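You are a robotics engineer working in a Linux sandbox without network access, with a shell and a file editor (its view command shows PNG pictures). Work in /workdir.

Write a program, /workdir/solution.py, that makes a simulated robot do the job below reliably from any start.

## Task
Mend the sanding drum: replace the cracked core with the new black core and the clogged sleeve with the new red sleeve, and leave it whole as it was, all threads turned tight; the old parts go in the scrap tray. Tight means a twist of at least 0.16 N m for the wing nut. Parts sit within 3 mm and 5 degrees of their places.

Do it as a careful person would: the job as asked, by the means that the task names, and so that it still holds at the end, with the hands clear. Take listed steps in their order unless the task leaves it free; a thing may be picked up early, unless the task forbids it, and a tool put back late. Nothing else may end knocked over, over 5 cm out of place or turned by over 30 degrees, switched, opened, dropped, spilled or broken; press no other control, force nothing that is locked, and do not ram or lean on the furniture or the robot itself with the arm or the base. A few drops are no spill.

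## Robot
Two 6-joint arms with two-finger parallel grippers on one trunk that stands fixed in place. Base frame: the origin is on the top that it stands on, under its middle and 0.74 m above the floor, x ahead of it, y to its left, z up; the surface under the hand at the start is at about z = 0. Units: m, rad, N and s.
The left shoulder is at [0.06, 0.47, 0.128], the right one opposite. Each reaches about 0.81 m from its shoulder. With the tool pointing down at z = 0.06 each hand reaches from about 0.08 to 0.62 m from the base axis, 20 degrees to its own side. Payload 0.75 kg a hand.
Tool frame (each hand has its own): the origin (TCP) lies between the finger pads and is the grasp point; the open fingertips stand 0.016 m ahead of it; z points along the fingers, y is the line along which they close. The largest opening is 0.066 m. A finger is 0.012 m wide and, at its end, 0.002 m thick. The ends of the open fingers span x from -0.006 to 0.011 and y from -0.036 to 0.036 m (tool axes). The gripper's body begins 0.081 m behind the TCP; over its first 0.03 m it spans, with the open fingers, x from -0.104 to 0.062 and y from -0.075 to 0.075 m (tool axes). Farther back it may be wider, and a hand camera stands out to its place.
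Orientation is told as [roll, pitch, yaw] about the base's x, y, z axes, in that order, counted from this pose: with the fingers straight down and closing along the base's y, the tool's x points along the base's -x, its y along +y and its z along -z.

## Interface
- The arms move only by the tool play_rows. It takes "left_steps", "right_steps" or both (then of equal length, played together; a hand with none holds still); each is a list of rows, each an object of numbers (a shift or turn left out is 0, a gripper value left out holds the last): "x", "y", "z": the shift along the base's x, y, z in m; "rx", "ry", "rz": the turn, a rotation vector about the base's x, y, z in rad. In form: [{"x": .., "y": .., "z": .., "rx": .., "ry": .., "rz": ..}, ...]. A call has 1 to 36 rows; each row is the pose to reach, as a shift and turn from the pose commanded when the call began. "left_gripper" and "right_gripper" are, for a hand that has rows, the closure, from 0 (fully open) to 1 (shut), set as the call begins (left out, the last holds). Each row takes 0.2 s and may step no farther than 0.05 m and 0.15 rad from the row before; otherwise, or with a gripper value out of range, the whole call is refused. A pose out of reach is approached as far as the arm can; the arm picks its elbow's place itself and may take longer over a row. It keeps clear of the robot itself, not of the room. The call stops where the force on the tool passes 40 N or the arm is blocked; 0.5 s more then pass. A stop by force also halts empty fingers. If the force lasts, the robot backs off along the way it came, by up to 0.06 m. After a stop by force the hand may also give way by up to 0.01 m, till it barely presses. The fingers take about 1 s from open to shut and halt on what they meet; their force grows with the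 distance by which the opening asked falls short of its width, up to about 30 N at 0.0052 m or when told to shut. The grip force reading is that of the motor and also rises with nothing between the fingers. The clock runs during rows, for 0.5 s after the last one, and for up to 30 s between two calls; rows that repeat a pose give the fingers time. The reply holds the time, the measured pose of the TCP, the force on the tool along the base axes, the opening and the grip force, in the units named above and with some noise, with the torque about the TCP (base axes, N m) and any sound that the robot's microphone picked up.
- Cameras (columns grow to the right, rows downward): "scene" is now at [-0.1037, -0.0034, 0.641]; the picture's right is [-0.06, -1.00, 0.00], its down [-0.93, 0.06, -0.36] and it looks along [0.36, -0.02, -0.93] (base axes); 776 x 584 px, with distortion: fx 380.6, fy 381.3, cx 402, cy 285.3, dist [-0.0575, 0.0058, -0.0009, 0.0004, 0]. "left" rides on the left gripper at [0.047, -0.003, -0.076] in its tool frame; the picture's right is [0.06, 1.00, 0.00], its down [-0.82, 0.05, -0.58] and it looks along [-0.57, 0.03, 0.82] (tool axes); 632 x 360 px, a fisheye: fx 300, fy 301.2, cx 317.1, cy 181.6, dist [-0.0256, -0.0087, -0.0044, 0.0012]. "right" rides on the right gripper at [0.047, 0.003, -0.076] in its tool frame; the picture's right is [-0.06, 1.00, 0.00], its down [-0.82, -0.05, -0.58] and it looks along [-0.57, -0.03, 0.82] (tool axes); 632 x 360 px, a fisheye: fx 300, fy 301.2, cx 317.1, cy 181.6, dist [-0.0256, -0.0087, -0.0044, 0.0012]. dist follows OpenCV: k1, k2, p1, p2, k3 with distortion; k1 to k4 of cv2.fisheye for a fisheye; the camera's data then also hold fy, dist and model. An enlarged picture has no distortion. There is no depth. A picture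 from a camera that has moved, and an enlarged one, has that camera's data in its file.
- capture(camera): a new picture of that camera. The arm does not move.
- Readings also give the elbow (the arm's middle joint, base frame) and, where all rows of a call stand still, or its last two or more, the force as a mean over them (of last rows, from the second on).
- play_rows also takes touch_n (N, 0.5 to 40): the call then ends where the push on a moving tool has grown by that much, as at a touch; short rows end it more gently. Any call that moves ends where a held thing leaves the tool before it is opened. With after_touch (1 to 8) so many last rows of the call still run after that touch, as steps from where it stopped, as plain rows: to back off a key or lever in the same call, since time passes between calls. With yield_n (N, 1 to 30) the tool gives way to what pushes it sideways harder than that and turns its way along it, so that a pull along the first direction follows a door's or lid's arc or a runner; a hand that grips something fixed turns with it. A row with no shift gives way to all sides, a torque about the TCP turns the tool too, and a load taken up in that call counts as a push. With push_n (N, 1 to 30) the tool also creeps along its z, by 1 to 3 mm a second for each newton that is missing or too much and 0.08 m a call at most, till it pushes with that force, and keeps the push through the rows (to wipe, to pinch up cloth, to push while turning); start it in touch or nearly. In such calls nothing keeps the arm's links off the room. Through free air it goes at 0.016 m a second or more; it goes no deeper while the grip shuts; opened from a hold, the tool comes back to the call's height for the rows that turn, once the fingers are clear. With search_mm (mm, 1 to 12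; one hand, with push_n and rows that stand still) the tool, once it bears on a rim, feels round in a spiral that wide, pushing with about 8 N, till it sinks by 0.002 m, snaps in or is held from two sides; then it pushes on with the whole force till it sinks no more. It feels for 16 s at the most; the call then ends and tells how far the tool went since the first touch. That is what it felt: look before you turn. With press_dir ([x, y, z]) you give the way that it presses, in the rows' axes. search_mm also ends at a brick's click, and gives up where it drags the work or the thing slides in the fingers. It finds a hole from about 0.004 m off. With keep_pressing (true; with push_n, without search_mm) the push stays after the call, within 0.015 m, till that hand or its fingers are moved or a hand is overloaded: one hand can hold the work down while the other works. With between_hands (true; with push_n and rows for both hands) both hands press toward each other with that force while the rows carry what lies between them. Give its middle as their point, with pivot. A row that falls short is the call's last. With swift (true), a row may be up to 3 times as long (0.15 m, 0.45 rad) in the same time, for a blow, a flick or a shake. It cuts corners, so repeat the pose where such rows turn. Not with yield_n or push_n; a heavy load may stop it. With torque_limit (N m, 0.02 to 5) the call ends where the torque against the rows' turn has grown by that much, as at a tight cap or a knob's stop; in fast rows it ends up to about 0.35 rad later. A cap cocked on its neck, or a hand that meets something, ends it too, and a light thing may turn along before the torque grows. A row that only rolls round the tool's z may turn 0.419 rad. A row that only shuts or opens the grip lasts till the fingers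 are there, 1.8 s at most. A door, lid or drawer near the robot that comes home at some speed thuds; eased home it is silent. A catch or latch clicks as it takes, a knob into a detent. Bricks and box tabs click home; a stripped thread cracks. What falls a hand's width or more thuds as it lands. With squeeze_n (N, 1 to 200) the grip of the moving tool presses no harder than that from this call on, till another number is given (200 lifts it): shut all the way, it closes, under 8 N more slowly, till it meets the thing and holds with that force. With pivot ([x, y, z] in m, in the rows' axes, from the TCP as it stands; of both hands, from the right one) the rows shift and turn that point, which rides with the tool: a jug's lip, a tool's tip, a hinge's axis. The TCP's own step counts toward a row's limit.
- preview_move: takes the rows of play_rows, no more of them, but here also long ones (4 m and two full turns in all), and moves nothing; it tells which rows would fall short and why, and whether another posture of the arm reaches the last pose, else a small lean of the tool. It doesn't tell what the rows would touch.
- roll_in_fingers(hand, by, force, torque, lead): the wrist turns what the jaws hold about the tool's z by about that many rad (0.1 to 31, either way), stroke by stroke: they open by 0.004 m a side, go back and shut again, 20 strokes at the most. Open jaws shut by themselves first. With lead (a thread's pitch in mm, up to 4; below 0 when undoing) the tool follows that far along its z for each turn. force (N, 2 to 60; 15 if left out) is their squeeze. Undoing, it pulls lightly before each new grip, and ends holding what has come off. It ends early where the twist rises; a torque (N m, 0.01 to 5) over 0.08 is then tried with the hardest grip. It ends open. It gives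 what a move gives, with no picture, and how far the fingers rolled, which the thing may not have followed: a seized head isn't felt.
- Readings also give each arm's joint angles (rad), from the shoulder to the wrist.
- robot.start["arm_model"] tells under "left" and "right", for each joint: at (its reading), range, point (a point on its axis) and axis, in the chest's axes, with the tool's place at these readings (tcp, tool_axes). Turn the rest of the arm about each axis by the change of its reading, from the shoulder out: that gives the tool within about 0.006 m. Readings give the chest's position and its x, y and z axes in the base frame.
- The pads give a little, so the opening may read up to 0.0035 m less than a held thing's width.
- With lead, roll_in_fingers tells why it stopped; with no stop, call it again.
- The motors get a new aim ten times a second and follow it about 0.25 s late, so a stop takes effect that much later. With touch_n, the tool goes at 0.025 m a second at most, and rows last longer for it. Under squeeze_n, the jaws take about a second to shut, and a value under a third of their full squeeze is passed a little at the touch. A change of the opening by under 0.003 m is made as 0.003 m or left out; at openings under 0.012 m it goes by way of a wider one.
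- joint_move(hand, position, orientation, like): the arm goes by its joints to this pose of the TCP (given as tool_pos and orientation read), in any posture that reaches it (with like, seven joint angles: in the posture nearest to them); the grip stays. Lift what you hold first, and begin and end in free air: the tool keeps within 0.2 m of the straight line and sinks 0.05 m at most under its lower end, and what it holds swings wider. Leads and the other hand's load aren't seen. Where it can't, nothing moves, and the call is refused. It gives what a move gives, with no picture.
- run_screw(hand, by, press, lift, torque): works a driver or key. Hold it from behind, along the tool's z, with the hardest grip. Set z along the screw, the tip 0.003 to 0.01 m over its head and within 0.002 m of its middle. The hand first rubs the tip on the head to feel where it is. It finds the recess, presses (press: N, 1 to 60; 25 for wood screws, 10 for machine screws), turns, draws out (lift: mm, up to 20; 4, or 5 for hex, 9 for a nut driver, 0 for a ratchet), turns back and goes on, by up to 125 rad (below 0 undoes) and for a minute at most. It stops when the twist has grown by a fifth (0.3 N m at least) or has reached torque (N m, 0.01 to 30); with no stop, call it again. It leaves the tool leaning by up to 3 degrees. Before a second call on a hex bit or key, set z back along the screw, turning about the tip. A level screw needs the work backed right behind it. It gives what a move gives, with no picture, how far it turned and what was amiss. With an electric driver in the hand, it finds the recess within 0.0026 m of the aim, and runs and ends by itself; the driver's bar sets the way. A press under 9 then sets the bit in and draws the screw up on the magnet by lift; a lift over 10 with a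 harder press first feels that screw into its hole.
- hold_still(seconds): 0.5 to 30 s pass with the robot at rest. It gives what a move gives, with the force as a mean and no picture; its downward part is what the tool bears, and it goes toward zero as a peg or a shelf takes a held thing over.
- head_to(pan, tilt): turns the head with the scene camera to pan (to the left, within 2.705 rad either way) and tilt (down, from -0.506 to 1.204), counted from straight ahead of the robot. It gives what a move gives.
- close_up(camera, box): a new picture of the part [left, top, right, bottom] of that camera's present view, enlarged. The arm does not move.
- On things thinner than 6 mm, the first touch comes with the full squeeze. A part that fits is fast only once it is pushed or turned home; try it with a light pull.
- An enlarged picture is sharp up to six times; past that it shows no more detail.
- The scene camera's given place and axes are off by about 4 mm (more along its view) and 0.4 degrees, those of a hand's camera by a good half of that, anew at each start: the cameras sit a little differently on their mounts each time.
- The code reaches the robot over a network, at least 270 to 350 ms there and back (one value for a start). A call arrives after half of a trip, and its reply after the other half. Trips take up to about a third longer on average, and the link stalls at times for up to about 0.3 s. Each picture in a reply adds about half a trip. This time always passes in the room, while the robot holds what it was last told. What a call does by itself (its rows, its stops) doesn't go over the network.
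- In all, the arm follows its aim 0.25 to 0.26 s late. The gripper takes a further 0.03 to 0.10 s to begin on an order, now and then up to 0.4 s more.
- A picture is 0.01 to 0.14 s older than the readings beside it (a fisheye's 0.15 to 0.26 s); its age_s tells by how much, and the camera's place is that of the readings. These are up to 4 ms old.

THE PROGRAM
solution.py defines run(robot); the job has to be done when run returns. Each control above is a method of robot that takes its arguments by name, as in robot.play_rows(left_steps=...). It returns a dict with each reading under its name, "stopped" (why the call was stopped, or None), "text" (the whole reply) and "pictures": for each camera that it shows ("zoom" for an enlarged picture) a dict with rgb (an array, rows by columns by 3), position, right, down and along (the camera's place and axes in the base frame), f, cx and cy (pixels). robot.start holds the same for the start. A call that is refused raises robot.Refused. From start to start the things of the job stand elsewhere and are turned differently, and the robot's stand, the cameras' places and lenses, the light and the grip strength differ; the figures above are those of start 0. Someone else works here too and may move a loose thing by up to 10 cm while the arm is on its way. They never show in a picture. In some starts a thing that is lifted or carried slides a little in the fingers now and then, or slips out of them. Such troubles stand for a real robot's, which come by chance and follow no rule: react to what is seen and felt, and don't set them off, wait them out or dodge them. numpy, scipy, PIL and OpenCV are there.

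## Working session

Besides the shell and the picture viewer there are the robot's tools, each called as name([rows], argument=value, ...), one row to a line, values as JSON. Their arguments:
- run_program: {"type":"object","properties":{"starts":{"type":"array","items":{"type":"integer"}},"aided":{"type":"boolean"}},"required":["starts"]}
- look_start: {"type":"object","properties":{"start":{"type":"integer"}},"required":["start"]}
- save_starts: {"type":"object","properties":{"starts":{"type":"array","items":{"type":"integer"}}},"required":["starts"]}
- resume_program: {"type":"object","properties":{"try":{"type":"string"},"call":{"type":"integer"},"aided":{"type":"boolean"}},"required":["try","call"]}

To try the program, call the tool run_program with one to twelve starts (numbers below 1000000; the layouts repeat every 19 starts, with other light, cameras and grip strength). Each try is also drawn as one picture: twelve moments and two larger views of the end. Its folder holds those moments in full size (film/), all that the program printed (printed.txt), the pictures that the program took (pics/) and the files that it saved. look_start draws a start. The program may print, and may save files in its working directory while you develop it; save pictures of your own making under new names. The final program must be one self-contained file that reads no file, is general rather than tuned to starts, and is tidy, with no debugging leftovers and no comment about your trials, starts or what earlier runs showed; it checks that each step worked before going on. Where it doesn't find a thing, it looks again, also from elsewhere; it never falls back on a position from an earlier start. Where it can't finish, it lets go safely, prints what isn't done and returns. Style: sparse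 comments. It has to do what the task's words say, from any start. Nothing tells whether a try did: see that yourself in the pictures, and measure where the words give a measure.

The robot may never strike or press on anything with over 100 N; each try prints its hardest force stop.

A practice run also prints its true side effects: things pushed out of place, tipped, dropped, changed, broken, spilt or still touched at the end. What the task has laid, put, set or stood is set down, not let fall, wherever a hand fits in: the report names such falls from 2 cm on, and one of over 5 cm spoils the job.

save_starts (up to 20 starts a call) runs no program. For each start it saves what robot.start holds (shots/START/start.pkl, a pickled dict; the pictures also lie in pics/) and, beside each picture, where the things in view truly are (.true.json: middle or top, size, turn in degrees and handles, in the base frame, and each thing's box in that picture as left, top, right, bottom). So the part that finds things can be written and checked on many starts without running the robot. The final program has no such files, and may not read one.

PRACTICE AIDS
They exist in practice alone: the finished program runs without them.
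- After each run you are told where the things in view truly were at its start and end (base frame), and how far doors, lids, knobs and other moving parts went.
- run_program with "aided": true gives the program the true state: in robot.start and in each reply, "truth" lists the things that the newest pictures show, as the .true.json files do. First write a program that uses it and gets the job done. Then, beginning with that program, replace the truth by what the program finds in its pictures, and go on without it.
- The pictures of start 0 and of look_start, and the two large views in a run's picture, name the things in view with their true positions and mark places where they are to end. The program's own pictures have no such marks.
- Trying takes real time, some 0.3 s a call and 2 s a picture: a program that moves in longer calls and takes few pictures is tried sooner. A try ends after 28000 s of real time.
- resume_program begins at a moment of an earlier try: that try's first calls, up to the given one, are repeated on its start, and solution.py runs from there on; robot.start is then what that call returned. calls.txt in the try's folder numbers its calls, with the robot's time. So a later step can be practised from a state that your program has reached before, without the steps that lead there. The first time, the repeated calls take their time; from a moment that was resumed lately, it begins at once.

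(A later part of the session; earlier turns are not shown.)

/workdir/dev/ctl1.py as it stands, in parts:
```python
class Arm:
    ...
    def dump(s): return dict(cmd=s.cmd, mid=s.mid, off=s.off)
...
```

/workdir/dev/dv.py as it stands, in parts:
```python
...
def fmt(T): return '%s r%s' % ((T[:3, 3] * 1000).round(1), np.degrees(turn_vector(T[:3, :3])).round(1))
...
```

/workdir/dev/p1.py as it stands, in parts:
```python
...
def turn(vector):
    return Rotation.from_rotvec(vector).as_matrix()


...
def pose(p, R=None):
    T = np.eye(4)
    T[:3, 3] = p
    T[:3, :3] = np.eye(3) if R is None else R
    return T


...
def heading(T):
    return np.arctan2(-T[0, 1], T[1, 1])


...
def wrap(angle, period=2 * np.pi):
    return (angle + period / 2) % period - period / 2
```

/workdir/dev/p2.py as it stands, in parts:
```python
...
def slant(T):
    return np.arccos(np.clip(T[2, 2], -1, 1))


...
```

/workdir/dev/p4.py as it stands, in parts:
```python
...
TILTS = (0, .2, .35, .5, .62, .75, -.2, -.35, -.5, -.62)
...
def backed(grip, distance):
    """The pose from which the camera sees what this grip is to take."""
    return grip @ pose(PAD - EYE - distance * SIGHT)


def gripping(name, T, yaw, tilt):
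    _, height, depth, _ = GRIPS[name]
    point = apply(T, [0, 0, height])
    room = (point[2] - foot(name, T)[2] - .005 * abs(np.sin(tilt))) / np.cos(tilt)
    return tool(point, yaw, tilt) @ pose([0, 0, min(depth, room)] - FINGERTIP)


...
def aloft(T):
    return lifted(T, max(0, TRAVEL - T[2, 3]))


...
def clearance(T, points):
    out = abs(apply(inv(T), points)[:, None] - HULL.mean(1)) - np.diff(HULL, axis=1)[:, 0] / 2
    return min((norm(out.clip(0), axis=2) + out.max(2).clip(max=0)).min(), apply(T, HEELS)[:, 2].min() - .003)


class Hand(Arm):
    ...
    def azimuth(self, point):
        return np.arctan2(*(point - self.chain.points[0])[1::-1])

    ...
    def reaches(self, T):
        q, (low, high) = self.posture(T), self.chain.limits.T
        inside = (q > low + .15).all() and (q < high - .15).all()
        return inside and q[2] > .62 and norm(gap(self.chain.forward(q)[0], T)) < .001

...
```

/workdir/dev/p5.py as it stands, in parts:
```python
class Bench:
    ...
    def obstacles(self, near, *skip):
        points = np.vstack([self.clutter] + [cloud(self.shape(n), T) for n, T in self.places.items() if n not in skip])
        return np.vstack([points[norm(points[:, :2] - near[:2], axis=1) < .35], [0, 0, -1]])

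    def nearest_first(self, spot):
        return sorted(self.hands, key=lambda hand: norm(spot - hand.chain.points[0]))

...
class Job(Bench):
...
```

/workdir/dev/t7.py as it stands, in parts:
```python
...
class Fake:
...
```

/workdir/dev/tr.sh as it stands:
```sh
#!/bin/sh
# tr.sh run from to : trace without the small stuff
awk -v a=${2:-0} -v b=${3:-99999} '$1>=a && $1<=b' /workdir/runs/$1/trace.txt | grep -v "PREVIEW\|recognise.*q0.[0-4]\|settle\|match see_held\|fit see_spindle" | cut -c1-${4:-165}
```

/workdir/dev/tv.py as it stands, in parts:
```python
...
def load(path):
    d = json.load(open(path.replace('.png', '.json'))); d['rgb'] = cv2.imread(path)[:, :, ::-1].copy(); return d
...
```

run_program(starts=[77,62,63,64,69,73,74,75,76,78,79,80], aided=true)

```text
start 77: the program ran to its end; ended at 670 s after 363 calls; force stops 0; side effects: none; picture: runs/033_start77/film.png
truly, at the start (base frame, m): guide wheel middle [0.3, 0.09, 0.068], turned -90.0 degrees; black core middle [0.197, 0.394, 0.025], turned 142.0 degrees; red sleeve middle [0.212, 0.269, 0.025], turned 114.0 degrees; clamp washer middle [0.3, 0.09, 0.13], turned -90.0 degrees; wing nut middle [0.3, 0.09, 0.149], turned -90.0 degrees; clogged sleeve middle [0.3, 0.09, 0.099], turned -90.0 degrees; scrap tray top [0.167, -0.215, 0.004], turned -93.0 degrees; scrap tray middle [0.167, -0.215, 0.018], turned -93.0 degrees; oil can middle [0.63, 0.62, 0.093], turned -60.0 degrees
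truly, at the end (base frame, m): guide wheel middle [0.3, 0.09, 0.068], turned -89.0 degrees; black core middle [0.3, 0.09, 0.099], turned 96.0 degrees; red sleeve middle [0.3, 0.089, 0.099], turned 111.0 degrees; clamp washer middle [0.3, 0.09, 0.13], turned -112.0 degrees; wing nut middle [0.227, 0.09, 0.012], turned 12.0 degrees; cracked core middle [0.167, -0.252, 0.029], turned -96.0 degrees; clogged sleeve middle [0.17, -0.175, 0.029], turned -35.0 degrees; scrap tray top [0.168, -0.213, 0.004], turned -93.0 degrees; scrap tray middle [0.168, -0.213, 0.018], turned -93.0 degrees
DROP wing nut [225  88 181]
Trying again: the wing nut has left the fingers.
DROP clogged sleeve [268  14 171]
Trying again: the clogged sleeve has left the fingers.
DROP washer [150 151 117]
Trying again: the washer has left the fingers.
Trying again: the washer is not where it was.
TROUBLE 362 put on the wing nut no hand can get at the wing nut

start 62: the program ran to its end; ended at 915 s after 433 calls; force stops 0; side effects: none; picture: runs/033_start62/film.png
truly, at the start (base frame, m): guide wheel middle [0.25, 0.04, 0.068], turned -90.0 degrees; black core middle [0.203, 0.162, 0.025], turned -24.0 degrees; red sleeve middle [0.352, 0.354, 0.025], turned 63.0 degrees; clamp washer middle [0.25, 0.04, 0.13], turned -90.0 degrees; wing nut middle [0.25, 0.04, 0.149], turned -90.0 degrees; clogged sleeve middle [0.25, 0.04, 0.099], turned -90.0 degrees; scrap tray top [0.178, -0.221, 0.004], turned -114.0 degrees; scrap tray middle [0.178, -0.221, 0.018], turned -114.0 degrees; oil can middle [0.58, 0.57, 0.093], turned -60.0 degrees
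truly, at the end (base frame, m): guide wheel middle [0.25, 0.039, 0.068], turned -90.0 degrees; black core middle [0.25, 0.039, 0.099], turned -96.0 degrees; red sleeve middle [0.251, 0.039, 0.099], turned 133.0 degrees; clamp washer middle [0.25, 0.04, 0.13], turned -89.0 degrees; wing nut middle [0.25, 0.04, 0.149], turned 26.0 degrees; cracked core middle [0.163, -0.253, 0.029], turned -97.0 degrees; clogged sleeve middle [0.194, -0.187, 0.029], turned -135.0 degrees; scrap tray top [0.179, -0.219, 0.004], turned -114.0 degrees; oil can middle [0.58, 0.57, 0.093], turned -60.0 degrees; scrap tray middle [0.179, -0.219, 0.018], turned -114.0 degrees
DROP clogged sleeve [ 201 -184   64]
Trying again: the clogged sleeve has left the fingers.
DROP red sleeve [283  87 172]
Trying again: the red sleeve has left the fingers.
DROP wing nut [255  40 164]
Trying again: the wing nut has left the fingers.
mended 433 910s

start 63: the program ran to its end; ended at 421 s after 220 calls; force stops 0; side effects: none; picture: runs/033_start63/film.png
truly, at the start (base frame, m): guide wheel middle [0.25, -0.06, 0.068], turned -90.0 degrees; black core middle [0.344, -0.062, 0.025], turned 26.0 degrees; red sleeve middle [0.16, 0.272, 0.025], turned -118.0 degrees; clamp washer middle [0.25, -0.06, 0.13], turned -90.0 degrees; wing nut middle [0.25, -0.06, 0.149], turned -90.0 degrees; clogged sleeve middle [0.25, -0.06, 0.099], turned -90.0 degrees; scrap tray top [0.326, -0.33, 0.004], turned -82.0 degrees; oil can middle [0.58, 0.47, 0.093], turned -60.0 degrees; scrap tray middle [0.326, -0.33, 0.018], turned -82.0 degrees; leaflet middle [0.561, 0.006, 0.133], turned -90.0 degrees
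truly, at the end (base frame, m): guide wheel middle [0.25, -0.061, 0.068], turned -90.0 degrees; black core middle [0.413, -0.04, 0.022], turned -141.0 degrees; red sleeve middle [0.16, 0.272, 0.025], turned -118.0 degrees; clamp washer middle [0.171, -0.202, 0.006], turned -89.0 degrees; wing nut middle [0.109, -0.105, 0.012], turned -136.0 degrees; cracked core middle [0.331, -0.365, 0.029], turned -93.0 degrees; clogged sleeve middle [0.321, -0.294, 0.029], turned 153.0 degrees; scrap tray top [0.326, -0.33, 0.004], turned -82.0 degrees; scrap tray middle [0.326, -0.33, 0.018], turned -82.0 degrees; oil can middle [0.58, 0.47, 0.093], turned -60.0 degrees
DROP washer [251 -68 142]
Trying again: the washer has left the fingers.
DROP black core [258 -48 169]
Trying again: the black core has left the fingers.
TROUBLE 220 put on the black core no hand can get at the black core

start 64: the program ran to its end; ended at 595 s after 308 calls; force stops 0; side effects: none; picture: runs/033_start64/film.png
truly, at the start (base frame, m): guide wheel middle [0.25, 0.09, 0.068], turned -90.0 degrees; black core middle [0.321, 0.333, 0.025], turned -32.0 degrees; red sleeve middle [0.227, 0.25, 0.025], turned -161.0 degrees; clamp washer middle [0.25, 0.09, 0.13], turned -90.0 degrees; wing nut middle [0.25, 0.09, 0.149], turned -90.0 degrees; clogged sleeve middle [0.25, 0.09, 0.099], turned -90.0 degrees; scrap tray top [0.114, -0.188, 0.004], turned -118.0 degrees; leaflet middle [0.533, 0.208, 0.133], turned -80.0 degrees; oil can middle [0.58, 0.62, 0.093], turned -60.0 degrees
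truly, at the end (base frame, m): guide wheel middle [0.25, 0.09, 0.068], turned -91.0 degrees; black core middle [0.25, 0.09, 0.099], turned -70.0 degrees; red sleeve middle [0.25, 0.09, 0.099], turned -160.0 degrees; clamp washer middle [0.25, 0.089, 0.13], turned -46.0 degrees; wing nut middle [0.137, 0.104, 0.012], turned -99.0 degrees; cracked core middle [0.097, -0.222, 0.029], turned -80.0 degrees; clogged sleeve middle [0.133, -0.157, 0.029], turned -98.0 degrees; scrap tray top [0.114, -0.187, 0.004], turned -118.0 degrees; leaflet middle [0.533, 0.208, 0.133], turned -80.0 degrees; oil can middle [0.58, 0.62, 0.093], turned -60.0 degrees
DROP wing nut [138 106 184]
Trying again: the wing nut has left the fingers.
DROP washer [352 229 107]
Trying again: the washer has left the fingers.
TROUBLE 307 put on the wing nut no hand can get at the wing nut

start 69: the program ran to its end; ended at 872 s after 422 calls; force stops 0; side effects: none; picture: runs/033_start69/film.png
truly, at the start (base frame, m): guide wheel middle [0.3, 0.04, 0.068], turned -90.0 degrees; black core middle [0.194, 0.11, 0.025], turned 25.0 degrees; red sleeve middle [0.363, 0.178, 0.025], turned 21.0 degrees; clamp washer middle [0.3, 0.04, 0.13], turned -90.0 degrees; wing nut middle [0.3, 0.04, 0.149], turned -90.0 degrees; clogged sleeve middle [0.3, 0.04, 0.099], turned -90.0 degrees; scrap tray top [0.257, -0.167, 0.004], turned -86.0 degrees; scrap tray middle [0.257, -0.167, 0.018], turned -86.0 degrees; leaflet middle [0.548, 0.064, 0.133], turned -85.0 degrees
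truly, at the end (base frame, m): guide wheel middle [0.301, 0.04, 0.068], turned -89.0 degrees; black core middle [0.3, 0.04, 0.099], turned 62.0 degrees; red sleeve middle [0.3, 0.041, 0.099], turned 18.0 degrees; clamp washer middle [0.3, 0.04, 0.13], turned -105.0 degrees; wing nut middle [0.3, 0.04, 0.149], turned 33.0 degrees; cracked core middle [0.257, -0.209, 0.029], turned -58.0 degrees; clogged sleeve middle [0.256, -0.125, 0.029], turned -86.0 degrees; scrap tray top [0.257, -0.169, 0.004], turned -86.0 degrees; scrap tray middle [0.257, -0.169, 0.018], turned -86.0 degrees; oil can middle [0.63, 0.57, 0.093], turned -60.0 degrees
DROP wing nut [298  41 164]
Trying again: the wing nut has left the fingers.
DROP washer [175  16 184]
Trying again: the washer has left the fingers.
DROP washer [174  17  26]
Trying again: the washer has left the fingers.
mended 422 867s

start 73: the program ran to its end; ended at 658 s after 337 calls; force stops 0; side effects: none; picture: runs/033_start73/film.png
truly, at the start (base frame, m): guide wheel middle [0.3, 0.09, 0.068], turned -90.0 degrees; black core middle [0.332, 0.208, 0.025], turned -118.0 degrees; red sleeve middle [0.04, 0.267, 0.025], turned 79.0 degrees; clamp washer middle [0.3, 0.09, 0.13], turned -90.0 degrees; wing nut middle [0.3, 0.09, 0.149], turned -90.0 degrees; clogged sleeve middle [0.3, 0.09, 0.099], turned -90.0 degrees; scrap tray top [0.338, -0.187, 0.004], turned -65.0 degrees; leaflet middle [0.566, 0.225, 0.133], turned -102.0 degrees; scrap tray middle [0.338, -0.187, 0.018], turned -65.0 degrees
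truly, at the end (base frame, m): guide wheel middle [0.3, 0.09, 0.068], turned -90.0 degrees; black core middle [0.3, 0.09, 0.099], turned -133.0 degrees; red sleeve middle [0.304, 0.077, 0.137], turned 116.0 degrees; clamp washer middle [0.187, 0.208, 0.006], turned -95.0 degrees; wing nut middle [0.166, 0.088, 0.012], turned 17.0 degrees; cracked core middle [0.353, -0.222, 0.026], turned 22.0 degrees; clogged sleeve middle [0.32, -0.157, 0.029], turned -86.0 degrees; scrap tray top [0.339, -0.188, 0.004], turned -65.0 degrees; scrap tray middle [0.339, -0.188, 0.018], turned -65.0 degrees; leaflet middle [0.566, 0.225, 0.133], turned -102.0 degrees
DROP cracked core [ 349 -177  170]
Trying again: the cracked core has left the fingers.
Trying again: the cracked core has moved.
DROP red sleeve [307  85 166]
Trying again: the red sleeve has left the fingers.
TROUBLE 336 put on the red sleeve the red sleeve was not found

start 74: the program ran to its end; ended at 879 s after 435 calls; force stops 0; side effects: none; picture: runs/033_start74/film.png
truly, at the start (base frame, m): guide wheel middle [0.3, 0.09, 0.068], turned -90.0 degrees; black core middle [0.304, 0.226, 0.025], turned 105.0 degrees; red sleeve middle [0.094, 0.195, 0.025], turned -30.0 degrees; clamp washer middle [0.3, 0.09, 0.13], turned -90.0 degrees; wing nut middle [0.3, 0.09, 0.149], turned -90.0 degrees; clogged sleeve middle [0.3, 0.09, 0.099], turned -90.0 degrees; scrap tray top [0.219, -0.255, 0.004], turned -96.0 degrees; scrap tray middle [0.219, -0.255, 0.018], turned -96.0 degrees; leaflet middle [0.575, 0.08, 0.133], turned -82.0 degrees
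truly, at the end (base frame, m): guide wheel middle [0.3, 0.09, 0.068], turned -90.0 degrees; black core middle [0.3, 0.09, 0.099], turned 78.0 degrees; red sleeve middle [0.3, 0.091, 0.099], turned -2.0 degrees; clamp washer middle [0.3, 0.09, 0.13], turned -99.0 degrees; wing nut middle [0.3, 0.09, 0.149], turned 35.0 degrees; cracked core middle [0.216, -0.291, 0.029], turned -65.0 degrees; clogged sleeve middle [0.225, -0.218, 0.029], turned -80.0 degrees; scrap tray top [0.22, -0.253, 0.004], turned -96.0 degrees; scrap tray middle [0.22, -0.253, 0.018], turned -96.0 degrees
DROP wing nut [170  91  49]
Trying again: the wing nut has left the fingers.
DROP clogged sleeve [251 -94 172]
Trying again: the clogged sleeve has left the fingers.
DROP wing nut [171  90  40]
Trying again: the wing nut has left the fingers.
mended 435 875s

start 75: the program ran to its end; ended at 841 s after 403 calls; force stops 0; side effects: none; picture: runs/033_start75/film.png
truly, at the start (base frame, m): guide wheel middle [0.3, 0.09, 0.068], turned -90.0 degrees; black core middle [0.219, 0.196, 0.025], turned 176.0 degrees; red sleeve middle [0.308, 0.283, 0.025], turned 82.0 degrees; clamp washer middle [0.3, 0.09, 0.13], turned -90.0 degrees; wing nut middle [0.3, 0.09, 0.149], turned -90.0 degrees; clogged sleeve middle [0.3, 0.09, 0.099], turned -90.0 degrees; scrap tray top [0.272, -0.207, 0.004], turned -79.0 degrees; scrap tray middle [0.272, -0.207, 0.018], turned -79.0 degrees; leaflet middle [0.553, -0.02, 0.133], turned -81.0 degrees
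truly, at the end (base frame, m): guide wheel middle [0.3, 0.09, 0.068], turned -89.0 degrees; black core middle [0.3, 0.09, 0.099], turned 174.0 degrees; red sleeve middle [0.3, 0.09, 0.099], turned 63.0 degrees; clamp washer middle [0.3, 0.09, 0.13], turned -77.0 degrees; wing nut middle [0.3, 0.09, 0.149], turned 36.0 degrees; cracked core middle [0.269, -0.172, 0.029], turned -60.0 degrees; clogged sleeve middle [0.303, -0.236, 0.029], turned -93.0 degrees; scrap tray top [0.273, -0.205, 0.004], turned -80.0 degrees; scrap tray middle [0.273, -0.205, 0.018], turned -80.0 degrees
DROP wing nut [171  91  50]
Trying again: the wing nut has left the fingers.
Trying again: the clogged sleeve is not where it was.
DROP red sleeve [299  92 154]
Trying again: the red sleeve has left the fingers.
DROP washer [281  88 183]
Trying again: the washer has left the fingers.
mended 403 836s

start 76: the program ran to its end; ended at 681 s after 347 calls; force stops 0; side effects: none; picture: runs/033_start76/film.png
truly, at the start (base frame, m): guide wheel middle [0.2, -0.01, 0.068], turned -90.0 degrees; black core middle [0.18, 0.303, 0.025], turned 166.0 degrees; red sleeve middle [0.007, 0.253, 0.025], turned -158.0 degrees; clamp washer middle [0.2, -0.01, 0.13], turned -90.0 degrees; wing nut middle [0.2, -0.01, 0.149], turned -90.0 degrees; clogged sleeve middle [0.2, -0.01, 0.099], turned -90.0 degrees; scrap tray top [0.161, -0.278, 0.004], turned -99.0 degrees; scrap tray middle [0.161, -0.278, 0.018], turned -99.0 degrees; oil can middle [0.53, 0.52, 0.093], turned -60.0 degrees; leaflet middle [0.416, -0.065, 0.133], turned -84.0 degrees
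truly, at the end (base frame, m): guide wheel middle [0.2, -0.01, 0.068], turned -90.0 degrees; black core middle [0.2, -0.01, 0.099], turned 73.0 degrees; red sleeve middle [0.2, -0.01, 0.099], turned 159.0 degrees; clamp washer middle [0.2, -0.01, 0.13], turned -90.0 degrees; wing nut middle [0.116, -0.168, 0.009], turned 136.0 degrees; cracked core middle [0.156, -0.312, 0.029], turned -105.0 degrees; clogged sleeve middle [0.275, -0.148, 0.025], turned -95.0 degrees; scrap tray top [0.161, -0.278, 0.004], turned -99.0 degrees; oil can middle [0.53, 0.52, 0.093], turned -60.0 degrees; scrap tray middle [0.161, -0.278, 0.018], turned -99.0 degrees
DROP red sleeve [  6 253 115]
Trying again: the red sleeve has left the fingers.
DROP washer [201 -11 167]
Trying again: the washer has left the fingers.
DROP wing nut [  92 -107  128]
Trying again: the wing nut has left the fingers.
TROUBLE 345 put on the wing nut no hand can get at the wing nut

start 78: the program ran to its end; ended at 2984 s after 2353 calls; force stops 0; side effects: drum washer on the floor; picture: runs/033_start78/film.png
truly, at the start (base frame, m): guide wheel middle [0.3, 0.09, 0.068], turned -90.0 degrees; black core middle [0.406, 0.124, 0.025], turned -120.0 degrees; red sleeve middle [0.32, 0.251, 0.025], turned -37.0 degrees; clamp washer middle [0.3, 0.09, 0.13], turned -90.0 degrees; wing nut middle [0.3, 0.09, 0.149], turned -90.0 degrees; clogged sleeve middle [0.3, 0.09, 0.099], turned -90.0 degrees; scrap tray top [0.368, -0.098, 0.004], turned -62.0 degrees; leaflet middle [0.622, 0.151, 0.133], turned -89.0 degrees; scrap tray middle [0.368, -0.098, 0.018], turned -62.0 degrees
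truly, at the end (base frame, m): guide wheel middle [0.3, 0.09, 0.068], turned -89.0 degrees; black core middle [0.406, 0.124, 0.025], turned -120.0 degrees; red sleeve middle [0.32, 0.251, 0.025], turned -37.0 degrees; clamp washer middle [-1.368, 0.24, -0.715], turned -3.0 degrees; wing nut middle [0.168, 0.089, 0.012], turned 17.0 degrees; cracked core middle [0.127, -0.106, 0.025], turned 80.0 degrees; clogged sleeve middle [0.353, -0.1, 0.029], turned -75.0 degrees; scrap tray top [0.368, -0.098, 0.004], turned -62.0 degrees
DROP washer [276 118 187]
Trying again: the washer has left the fingers.
DROP clogged sleeve [301  86 123]
Trying again: the clogged sleeve has left the fingers.
Trying again: the cracked core has left the fingers.
Trying again: the cracked core is not in its place.
Trying again: the cracked core has left the fingers.
Trying again: the cracked core is not in its place.
Trying again: the cracked core is not in its place.
Trying again: the cracked core is not in its place.
Trying again: the cracked core is not in its place.
Trying again: the cracked core is not in its place.
TROUBLE 2351 scrap the cracked core it failed again and again

start 79: the program ran to its end; ended at 778 s after 391 calls; force stops 0; side effects: none; picture: runs/033_start79/film.png
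truly, at the start (base frame, m): guide wheel middle [0.15, 0.09, 0.068], turned -90.0 degrees; black core middle [0.201, 0.234, 0.025], turned -144.0 degrees; red sleeve middle [0.046, 0.127, 0.025], turned 147.0 degrees; clamp washer middle [0.15, 0.09, 0.13], turned -90.0 degrees; wing nut middle [0.15, 0.09, 0.149], turned -90.0 degrees; clogged sleeve middle [0.15, 0.09, 0.099], turned -90.0 degrees; scrap tray top [0.186, -0.256, 0.004], turned -60.0 degrees; leaflet middle [0.434, 0.216, 0.133], turned -84.0 degrees; oil can middle [0.48, 0.62, 0.093], turned -60.0 degrees; scrap tray middle [0.186, -0.256, 0.018], turned -60.0 degrees
truly, at the end (base frame, m): guide wheel middle [0.15, 0.089, 0.068], turned -92.0 degrees; black core middle [0.15, 0.09, 0.099], turned -149.0 degrees; red sleeve middle [0.151, 0.089, 0.099], turned 90.0 degrees; clamp washer middle [0.15, 0.09, 0.13], turned -72.0 degrees; wing nut middle [0.072, 0.152, 0.009], turned -29.0 degrees; cracked core middle [0.201, -0.286, 0.029], turned -162.0 degrees; clogged sleeve middle [0.168, -0.226, 0.029], turned -106.0 degrees; scrap tray top [0.186, -0.256, 0.004], turned -60.0 degrees; oil can middle [0.48, 0.62, 0.093], turned -60.0 degrees; leaflet middle [0.434, 0.216, 0.133], turned -84.0 degrees; scrap tray middle [0.186, -0.256, 0.018], turned -60.0 degrees
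DROP wing nut [152  91 175]
Trying again: the wing nut has left the fingers.
DROP cracked core [179 -94 170]
Trying again: the cracked core has left the fingers.
Trying again: the black core is not where it was.
DROP washer [ 96 214 184]
Trying again: the washer has left the fingers.
TROUBLE 390 put on the wing nut no hand can get at the wing nut

start 80: the program ran to its end; ended at 700 s after 370 calls; force stops 0; side effects: none; picture: runs/033_start80/film.png
truly, at the start (base frame, m): guide wheel middle [0.2, 0.09, 0.068], turned -90.0 degrees; black core middle [0.005, 0.248, 0.025], turned 39.0 degrees; red sleeve middle [0.092, 0.104, 0.025], turned 59.0 degrees; clamp washer middle [0.2, 0.09, 0.13], turned -90.0 degrees; wing nut middle [0.2, 0.09, 0.149], turned -90.0 degrees; clogged sleeve middle [0.2, 0.09, 0.099], turned -90.0 degrees; scrap tray top [0.259, -0.258, 0.004], turned -93.0 degrees; leaflet middle [0.411, 0.222, 0.133], turned -82.0 degrees; scrap tray middle [0.259, -0.258, 0.018], turned -93.0 degrees
truly, at the end (base frame, m): guide wheel middle [0.2, 0.09, 0.068], turned -90.0 degrees; black core middle [0.2, 0.09, 0.099], turned -93.0 degrees; red sleeve middle [0.2, 0.089, 0.099], turned -158.0 degrees; clamp washer middle [0.2, 0.09, 0.13], turned 18.0 degrees; wing nut middle [0.209, 0.168, 0.012], turned 43.0 degrees; cracked core middle [0.257, -0.296, 0.029], turned -84.0 degrees; clogged sleeve middle [0.261, -0.223, 0.029], turned -102.0 degrees; scrap tray top [0.259, -0.257, 0.004], turned -93.0 degrees; leaflet middle [0.411, 0.222, 0.133], turned -82.0 degrees; scrap tray middle [0.259, -0.257, 0.018], turned -93.0 degrees; oil can middle [0.53, 0.62, 0.093], turned -60.0 degrees
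DROP washer [128 185 183]
Trying again: the washer has left the fingers.
DROP black core [  5 246  76]
Trying again: the black core has left the fingers.
Trying again: the black core is not where it was.
DROP wing nut [208 162 183]
Trying again: the wing nut has left the fingers.
TROUBLE 370 put on the wing nut no hand can get at the wing nut
```

```bash
cd /workdir/dev; cat > st.py <<'E'
"""planner state from a checkpoint"""
from t7 import *
def state(run,cp):
    lay=int(run.split('start')[1])%19
    st=pickle.load(open(f'/workdir/shots/{lay}/start.pkl','rb')); j=Job(Fake(st))
    n,states=pickle.load(open(f'/workdir/runs/{run}/cp{cp}.pkl','rb'))
    for o,d in zip([j]+j.hands,states): o.__dict__.update(d)
    for h in j.hands: h.resting=True
    return j
def lastcp(run): return max(int(p.split('cp')[-1][:-4]) for p in glob.glob(f'/workdir/runs/{run}/cp*.pkl'))
E
cat > t23.py <<'E'
from st import *
import re
for run,name in (('033_start77','wing nut'),('033_start64','wing nut'),('033_start80','wing nut'),('033_start79','wing nut'),('033_start76','wing nut'),('033_start63','black core')):
    j=state(run,lastcp(run))
    L=[l for l in open(f'/workdir/runs/{run}/trace.txt') if '  search ' in l][-1]
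    if name not in j.places:
        v=[float(x) for x in re.findall(r'-?[\d.]+',L.split('search')[1])[:6]]; j.places[name]=pose(np.array(v[:3])/1000,turn(np.radians(v[3:])))
    T=j.places[name]; print(run,fmt(T),'slant %.2f'%slant(T),'stand',j.places['stand'][:2,3],j.stack,[k for k in j.places])
    pickle.dump((j.places,),open(f'/tmp/pl_{run}.pkl','wb'))
    pts=j.obstacles(T[:3,3],name)
    for hand in j.nearest_first(T[:3,3])[:2]:
      for yaw in (heading(T),heading(T)+np.pi):
        line='  %s tw %.2f: '%(hand.side[0],wrap(yaw-hand.azimuth(T[:3,3])))
        for tilt in sorted(TILTS):
            G=gripping(name,T,yaw,tilt); P=[G,aloft(G),backed(G,.18)]
            line+=' %.2f:'%tilt+'/'.join('%d'%(1000*min(clearance(X,pts),.05)) for X in P)+''.join('R' if hand.reaches(X) else '-' for X in P)
        if 'R' in line: print(line)
E
python3 t23.py
```

```text
033_start77 [227.3  85.6   0.1] r[  0.    0.  103.4] slant 0.00 stand [0.3012 0.0877] ['black core', 'red sleeve', 'washer'] ['stand', 'tray', 'wing nut', 'clogged sleeve', 'cracked core']
  l tw 2.96:  -0.62:-5/44/24RRR -0.50:-13/45/14RRR -0.35:-20/45/0RRR -0.20:-27/45/-3R-- 0.00:-29/43/-4--- 0.20:-29/42/-1--- 0.35:-29/42/2--- 0.50:-27/42/14--- 0.62:-27/42/19--- 0.75:-23/43/23---
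  l tw -0.18:  -0.62:-22/45/2R-- -0.50:-27/44/-4R-R -0.35:-29/43/-4RRR -0.20:-29/43/-4RRR 0.00:-29/43/0RRR 0.20:-28/44/14RRR 0.35:-25/43/30RRR 0.50:-19/42/38RRR 0.62:-15/42/39RRR 0.75:-8/41/42RRR
  r tw 0.53:  -0.62:-5/44/24--- -0.50:-13/45/14--- -0.35:-20/45/0--- -0.20:-27/45/-3--- 0.00:-29/43/-4R-- 0.20:-29/42/-1R-R 0.35:-29/42/2RRR 0.50:-27/42/14RRR 0.62:-27/42/19RRR 0.75:-23/43/23RRR
  r tw -2.62:  -0.62:-22/45/2RRR -0.50:-27/44/-4RRR -0.35:-29/43/-4RRR -0.20:-29/43/-4R-R 0.00:-29/43/0R-- 0.20:-28/44/14--- 0.35:-25/43/30--- 0.50:-19/42/38--- 0.62:-15/42/39--- 0.75:-8/41/42---
033_start64 [135.9 107.    0. ] r[  0.    0.  170.3] slant 0.00 stand [0.2495 0.0927] ['black core', 'red sleeve', 'washer'] ['stand', 'tray', 'wing nut', 'clogged sleeve', 'cracked core']
  l tw -1.95:  -0.62:-4/5/0RRR -0.50:-4/6/0RRR -0.35:-4/6/0RRR -0.20:-3/6/0RRR 0.00:-3/8/2RRR 0.20:4/10/1RRR 0.35:-16/19/-12RRR 0.50:-37/33/-10RRR 0.62:-54/46/-13RRR 0.75:-71/50/-14RRR
  l tw 1.20:  -0.62:-73/50/-13RRR -0.50:-73/50/-9RRR -0.35:-57/44/-1RRR -0.20:-43/32/10RRR 0.00:-18/17/7RRR 0.20:0/8/0RRR 0.35:-1/6/0RRR 0.50:-3/6/0RRR 0.62:-4/4/0RRR 0.75:-4/4/0RRR
  r tw 1.53:  -0.62:-4/5/0--- -0.50:-4/6/0--- -0.35:-4/6/0--- -0.20:-3/6/0R-- 0.00:-3/8/2R-- 0.20:4/10/1R-- 0.35:-16/19/-12R-- 0.50:-37/33/-10R-- 0.62:-54/46/-13R-- 0.75:-71/50/-14---
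  r tw -1.61:  -0.62:-73/50/-13R-- -0.50:-73/50/-9R-- -0.35:-57/44/-1R-- -0.20:-43/32/10R-- 0.00:-18/17/7R-- 0.20:0/8/0R-- 0.35:-1/6/0--- 0.50:-3/6/0--- 0.62:-4/4/0--- 0.75:-4/4/0---
033_start80 [209.9 163.    0.1] r[  0.    0.  -47.6] slant 0.00 stand [0.2012 0.0861] ['black core', 'red sleeve', 'washer'] ['stand', 'tray', 'clogged sleeve', 'cracked core', 'wing nut']
  l tw 0.29:  -0.62:-47/-5/-64R-R -0.50:-43/15/-51RRR -0.35:-43/40/-5RRR -0.20:-41/50/1RRR 0.00:-32/50/23RRR 0.20:-24/50/42RRR 0.35:-18/50/50RRR 0.50:-7/50/50RRR 0.62:-4/50/48RRR 0.75:-4/50/13RRR
  l tw -2.86:  -0.62:-4/50/35RRR -0.50:-4/50/40RRR -0.35:-4/50/26RRR -0.20:-15/50/10RRR 0.00:-28/50/-4RRR 0.20:-39/50/-4-R- 0.35:-43/50/-4-R- 0.50:-43/50/-42-R- 0.62:-43/40/-60--- 0.75:-43/14/-70---
  r tw 0.97:  -0.62:-4/50/35--- -0.50:-4/50/40--- -0.35:-4/50/26--- -0.20:-15/50/10--- 0.00:-28/50/-4--- 0.20:-39/50/-4--- 0.35:-43/50/-4--- 0.50:-43/50/-42--- 0.62:-43/40/-60--R 0.75:-43/14/-70R-R
033_start79 [ 41.4 -32.4  11.2] r[ 118.5   43.8 -111.6] slant 1.68 stand [0.1533 0.0894] ['black core', 'red sleeve', 'washer'] ['stand', 'tray', 'wing nut', 'clogged sleeve', 'cracked core']
  r tw 2.06:  -0.62:-36/-36/-19RRR -0.50:-37/-40/-28RRR -0.35:-46/-41/-45RRR -0.20:-53/-41/-47RRR 0.00:-54/-39/-47RRR 0.20:-51/-37/-43RRR 0.35:-47/-29/-43RRR 0.50:-47/-31/-32RRR 0.62:-47/-30/-21RRR 0.75:-41/-28/-34RRR
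  r tw -1.09:  -0.62:-46/-27/-31RRR -0.50:-45/-28/-31RRR -0.35:-47/-27/-43RRR -0.20:-47/-23/-43RRR 0.00:-50/-31/-45RRR 0.20:-54/-39/-47RRR 0.35:-54/-41/-45RRR 0.50:-51/-41/-39RRR 0.62:-46/-41/-21RRR 0.75:-46/-39/-11RRR
  l tw -1.01:  -0.62:-36/-36/-19--- -0.50:-37/-40/-28R-- -0.35:-46/-41/-45R-R -0.20:-53/-41/-47R-R 0.00:-54/-39/-47RRR 0.20:-51/-37/-43RRR 0.35:-47/-29/-43RRR 0.50:-47/-31/-32RRR 0.62:-47/-30/-21RRR 0.75:-41/-28/-34RRR
  l tw 2.14:  -0.62:-46/-27/-31RRR -0.50:-45/-28/-31RRR -0.35:-47/-27/-43RRR -0.20:-47/-23/-43RRR 0.00:-50/-31/-45RRR 0.20:-54/-39/-47R-R 0.35:-54/-41/-45R-- 0.50:-51/-41/-39R-- 0.62:-46/-41/-21R-- 0.75:-46/-39/-11---
033_start76 [ 107.3 -178.2   14. ] r[-48.  104.9  24. ] slant 1.99 stand [ 0.201  -0.0089] ['black core', 'red sleeve', 'washer'] ['stand', 'tray', 'clogged sleeve', 'cracked core', 'wing nut']
  r tw -0.61:  -0.62:-47/50/-30RRR -0.50:-36/50/-16RRR -0.35:-16/50/7RRR -0.20:-4/50/33RRR 0.00:-4/50/35RRR 0.20:-4/50/32RRR 0.35:-4/50/30RRR 0.50:-4/50/29RRR 0.62:-4/50/21RRR 0.75:-4/50/13RRR
  r tw 2.53:  -0.62:-4/50/30RRR -0.50:-4/50/32RRR -0.35:-4/50/35RRR -0.20:-4/50/38RRR 0.00:-4/50/44RRR 0.20:-4/50/39RRR 0.35:-3/50/16RRR 0.50:-2/50/-5RRR 0.62:-17/50/-26RRR 0.75:-36/50/-35R-R
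  l tw 2.30:  -0.62:-47/50/-30R-R -0.50:-36/50/-16R-R -0.35:-16/50/7--- -0.20:-4/50/33--- 0.00:-4/50/35--- 0.20:-4/50/32--- 0.35:-4/50/30--- 0.50:-4/50/29--- 0.62:-4/50/21--- 0.75:-4/50/13---
  l tw -0.85:  -0.62:-4/50/30--- -0.50:-4/50/32--- -0.35:-4/50/35--- -0.20:-4/50/38--- 0.00:-4/50/44--- 0.20:-4/50/39--- 0.35:-3/50/16--R 0.50:-2/50/-5R-R 0.62:-17/50/-26R-R 0.75:-36/50/-35R-R
033_start63 [424.2 -64.5  23. ] r[-96.8  46.1  97. ] slant 1.57 stand [ 0.2497 -0.0646] [] ['stand', 'tray', 'red sleeve', 'wing nut', 'washer', 'clogged sleeve', 'cracked core', 'black core']
  r tw 1.41:  -0.62:29/12/35R-- -0.50:19/11/15R-- -0.35:1/8/6R-- -0.20:-12/9/-1R-R 0.00:-25/9/-3R-R 0.20:-25/10/-3R-R 0.35:-25/11/0R-R 0.50:-25/13/-8R-R 0.62:-24/17/-22RRR 0.75:-28/22/-33RRR
  r tw -1.73:  -0.62:-42/21/-27RRR -0.50:-35/14/-12R-R -0.35:-25/11/-3R-R -0.20:-25/9/-3R-R 0.00:-25/9/-1R-R 0.20:-22/9/4R-- 0.35:-19/9/6R-- 0.50:-14/10/7R-- 0.62:-10/12/23R-- 0.75:1/13/48---
  l tw 0.08:  -0.62:-42/21/-27--- -0.50:-35/14/-12--- -0.35:-25/11/-3--- -0.20:-25/9/-3--- 0.00:-25/9/-1--- 0.20:-22/9/4--R 0.35:-19/9/6R-R 0.50:-14/10/7RRR 0.62:-10/12/23RRR 0.75:1/13/48RRR
```

```bash
cd /workdir/dev; ./tr.sh 033_start78 150 330 | grep -v "match see\|see_stand" | head -50; ./tr.sh 033_start73 | grep -A4 "DROP red"
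```

```text
155 336s DROP clogged sleeve 0 u0.52 [301.1  86.3 123.3] r[ 0.3 -0.2 66.6]
157 339s MISHAP pick Mishap('the clogged sleeve has left the fingers') ['pick:1143', 'dropping:1413']
158 341s STEP carry clogged sleeve tray
158 341s STEP search clogged sleeve
161 351s     recognise spotted q0.56 [310.3  91.1 138.9] r[ 127.    -0.2 -127.4] at [303  91 118]
163 354s   search on stack clogged sleeve [300  89  99] y-90.0 t0
170 364s   plan ('clogged sleeve', 'tray') -> right yaw 1.17 tilt 0.50 end 0.50
183 392s   pick r [301.7  85.1 169.1] r[-0.3 -0.4 67. ] F[ -5.4 -13.   -4.3] w0.0507 clogged sleeve [301  89 196] y-90.0 t0
186 396s   see_held r [348.3 -68.8  65.7] r[-0.4  0.4 69. ] F[0.3 1.4 4.9] w0.0507 clogged sleeve [349 -65  91] y-88.0 t1
186 396s     fit tray_in_place q1.00 [ 368.1 -104.3   -1.9] r[  0.    0.  118.8] d [ 4.5 -6.5 -1.9]
189 399s   see_held r [353.4 -71.6  67.1] r[-0.9  0.3 82.7] F[-4.6 -4.   0.9] w0.0507 clogged sleeve [354 -68  92] y-75.0 t1
189 399s     fit tray_in_place q0.98 [ 368.3 -104.    -0.5] r[  0.    0.  119.4] d [ 0.2  0.3 -0.5]
194 408s   release r [349.4 -73.4   5. ] r[-1.   1.  82.9] F[0.8 0.  6. ] w0.0507 clogged sleeve [350 -70  29] y-74.0 t1
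200 418s   see_part clogged sleeve [ 353 -100   29] y-75.0 t0
200 418s   carry clogged sleeve [ 353 -100   29] y-75.0 t0
201 421s STEP carry cracked core tray
230 425s   plan ('cracked core', 'tray') -> NONE
232 425s   plan ('cracked core', 'bench') -> left yaw -1.01 tilt 0.00 end 0.00
243 465s   pick l [301.4  94.  174.4] r[  0.2   0.3 -58.2] F[ 1.7 -3.4 -4.3] w0.0452 cracked core [299  92 199] y-90.0 t0
246 469s   see_held l [149.3 -10.3  58.7] r[  0.1   0.1 -94.2] F[ 0.3 -1.5  2.7] w0.0452 cracked core [148 -12  84] y-126.0 t0
251 478s   release l [150.3 -10.4  -0.7] r[  0.1  -0.  -93.5] F[ 0.1 -0.3  6.6] w0.0452 cracked core [149 -11  25] y-125.0 t0
256 485s   see_part cracked core [149 -12  25] y-125.0 t0
294 493s   plan ('cracked core', 'tray') -> NONE
296 493s   plan ('cracked core', 'bench') -> right yaw 1.62 tilt 0.00 end 0.00
298 521s   see_part cracked core [149 -12  25] y-125.0 t0
300 523s   see_part cracked core [149 -12  25] y-125.0 t0
308 540s   pick r [151.6 -15.7 171.5] r[-0.1 -0.2 93.1] F[ -3.  -11.3  -5.6] w0.0425 cracked core [149  -9 195] y-125.0 t0
311 544s   see_held r [189.7 -48.6  60.3] r[-2.8  3.6 72.8] F[0.4 1.3 2.1] w0.0425 cracked core [188 -43  85] y-146.0 t0
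316 552s   release r [188.4 -52.   -0.1] r[-2.5  3.3 72.7] F[1.3 2.2 9.1] w0.0425 cracked core [186 -47  25] y-146.0 t0
321 559s   see_part cracked core [186 -47  25] y-146.0 t0
284 553s DROP red sleeve 2 u0.37 [306.7  85.3 166.4] r[  0.3   0.6 -58. ]
286 556s MISHAP thread_on Mishap('the red sleeve has left the fingers') ['thread_on:1224', 'dropping:1413']
287 557s STEP carry red sleeve stand
287 557s STEP search red sleeve
289 559s     recognise spotted q0.69 [303.9  87.9 115.1] r[ 15.   28.  -82.5] at [303  91 119]
```

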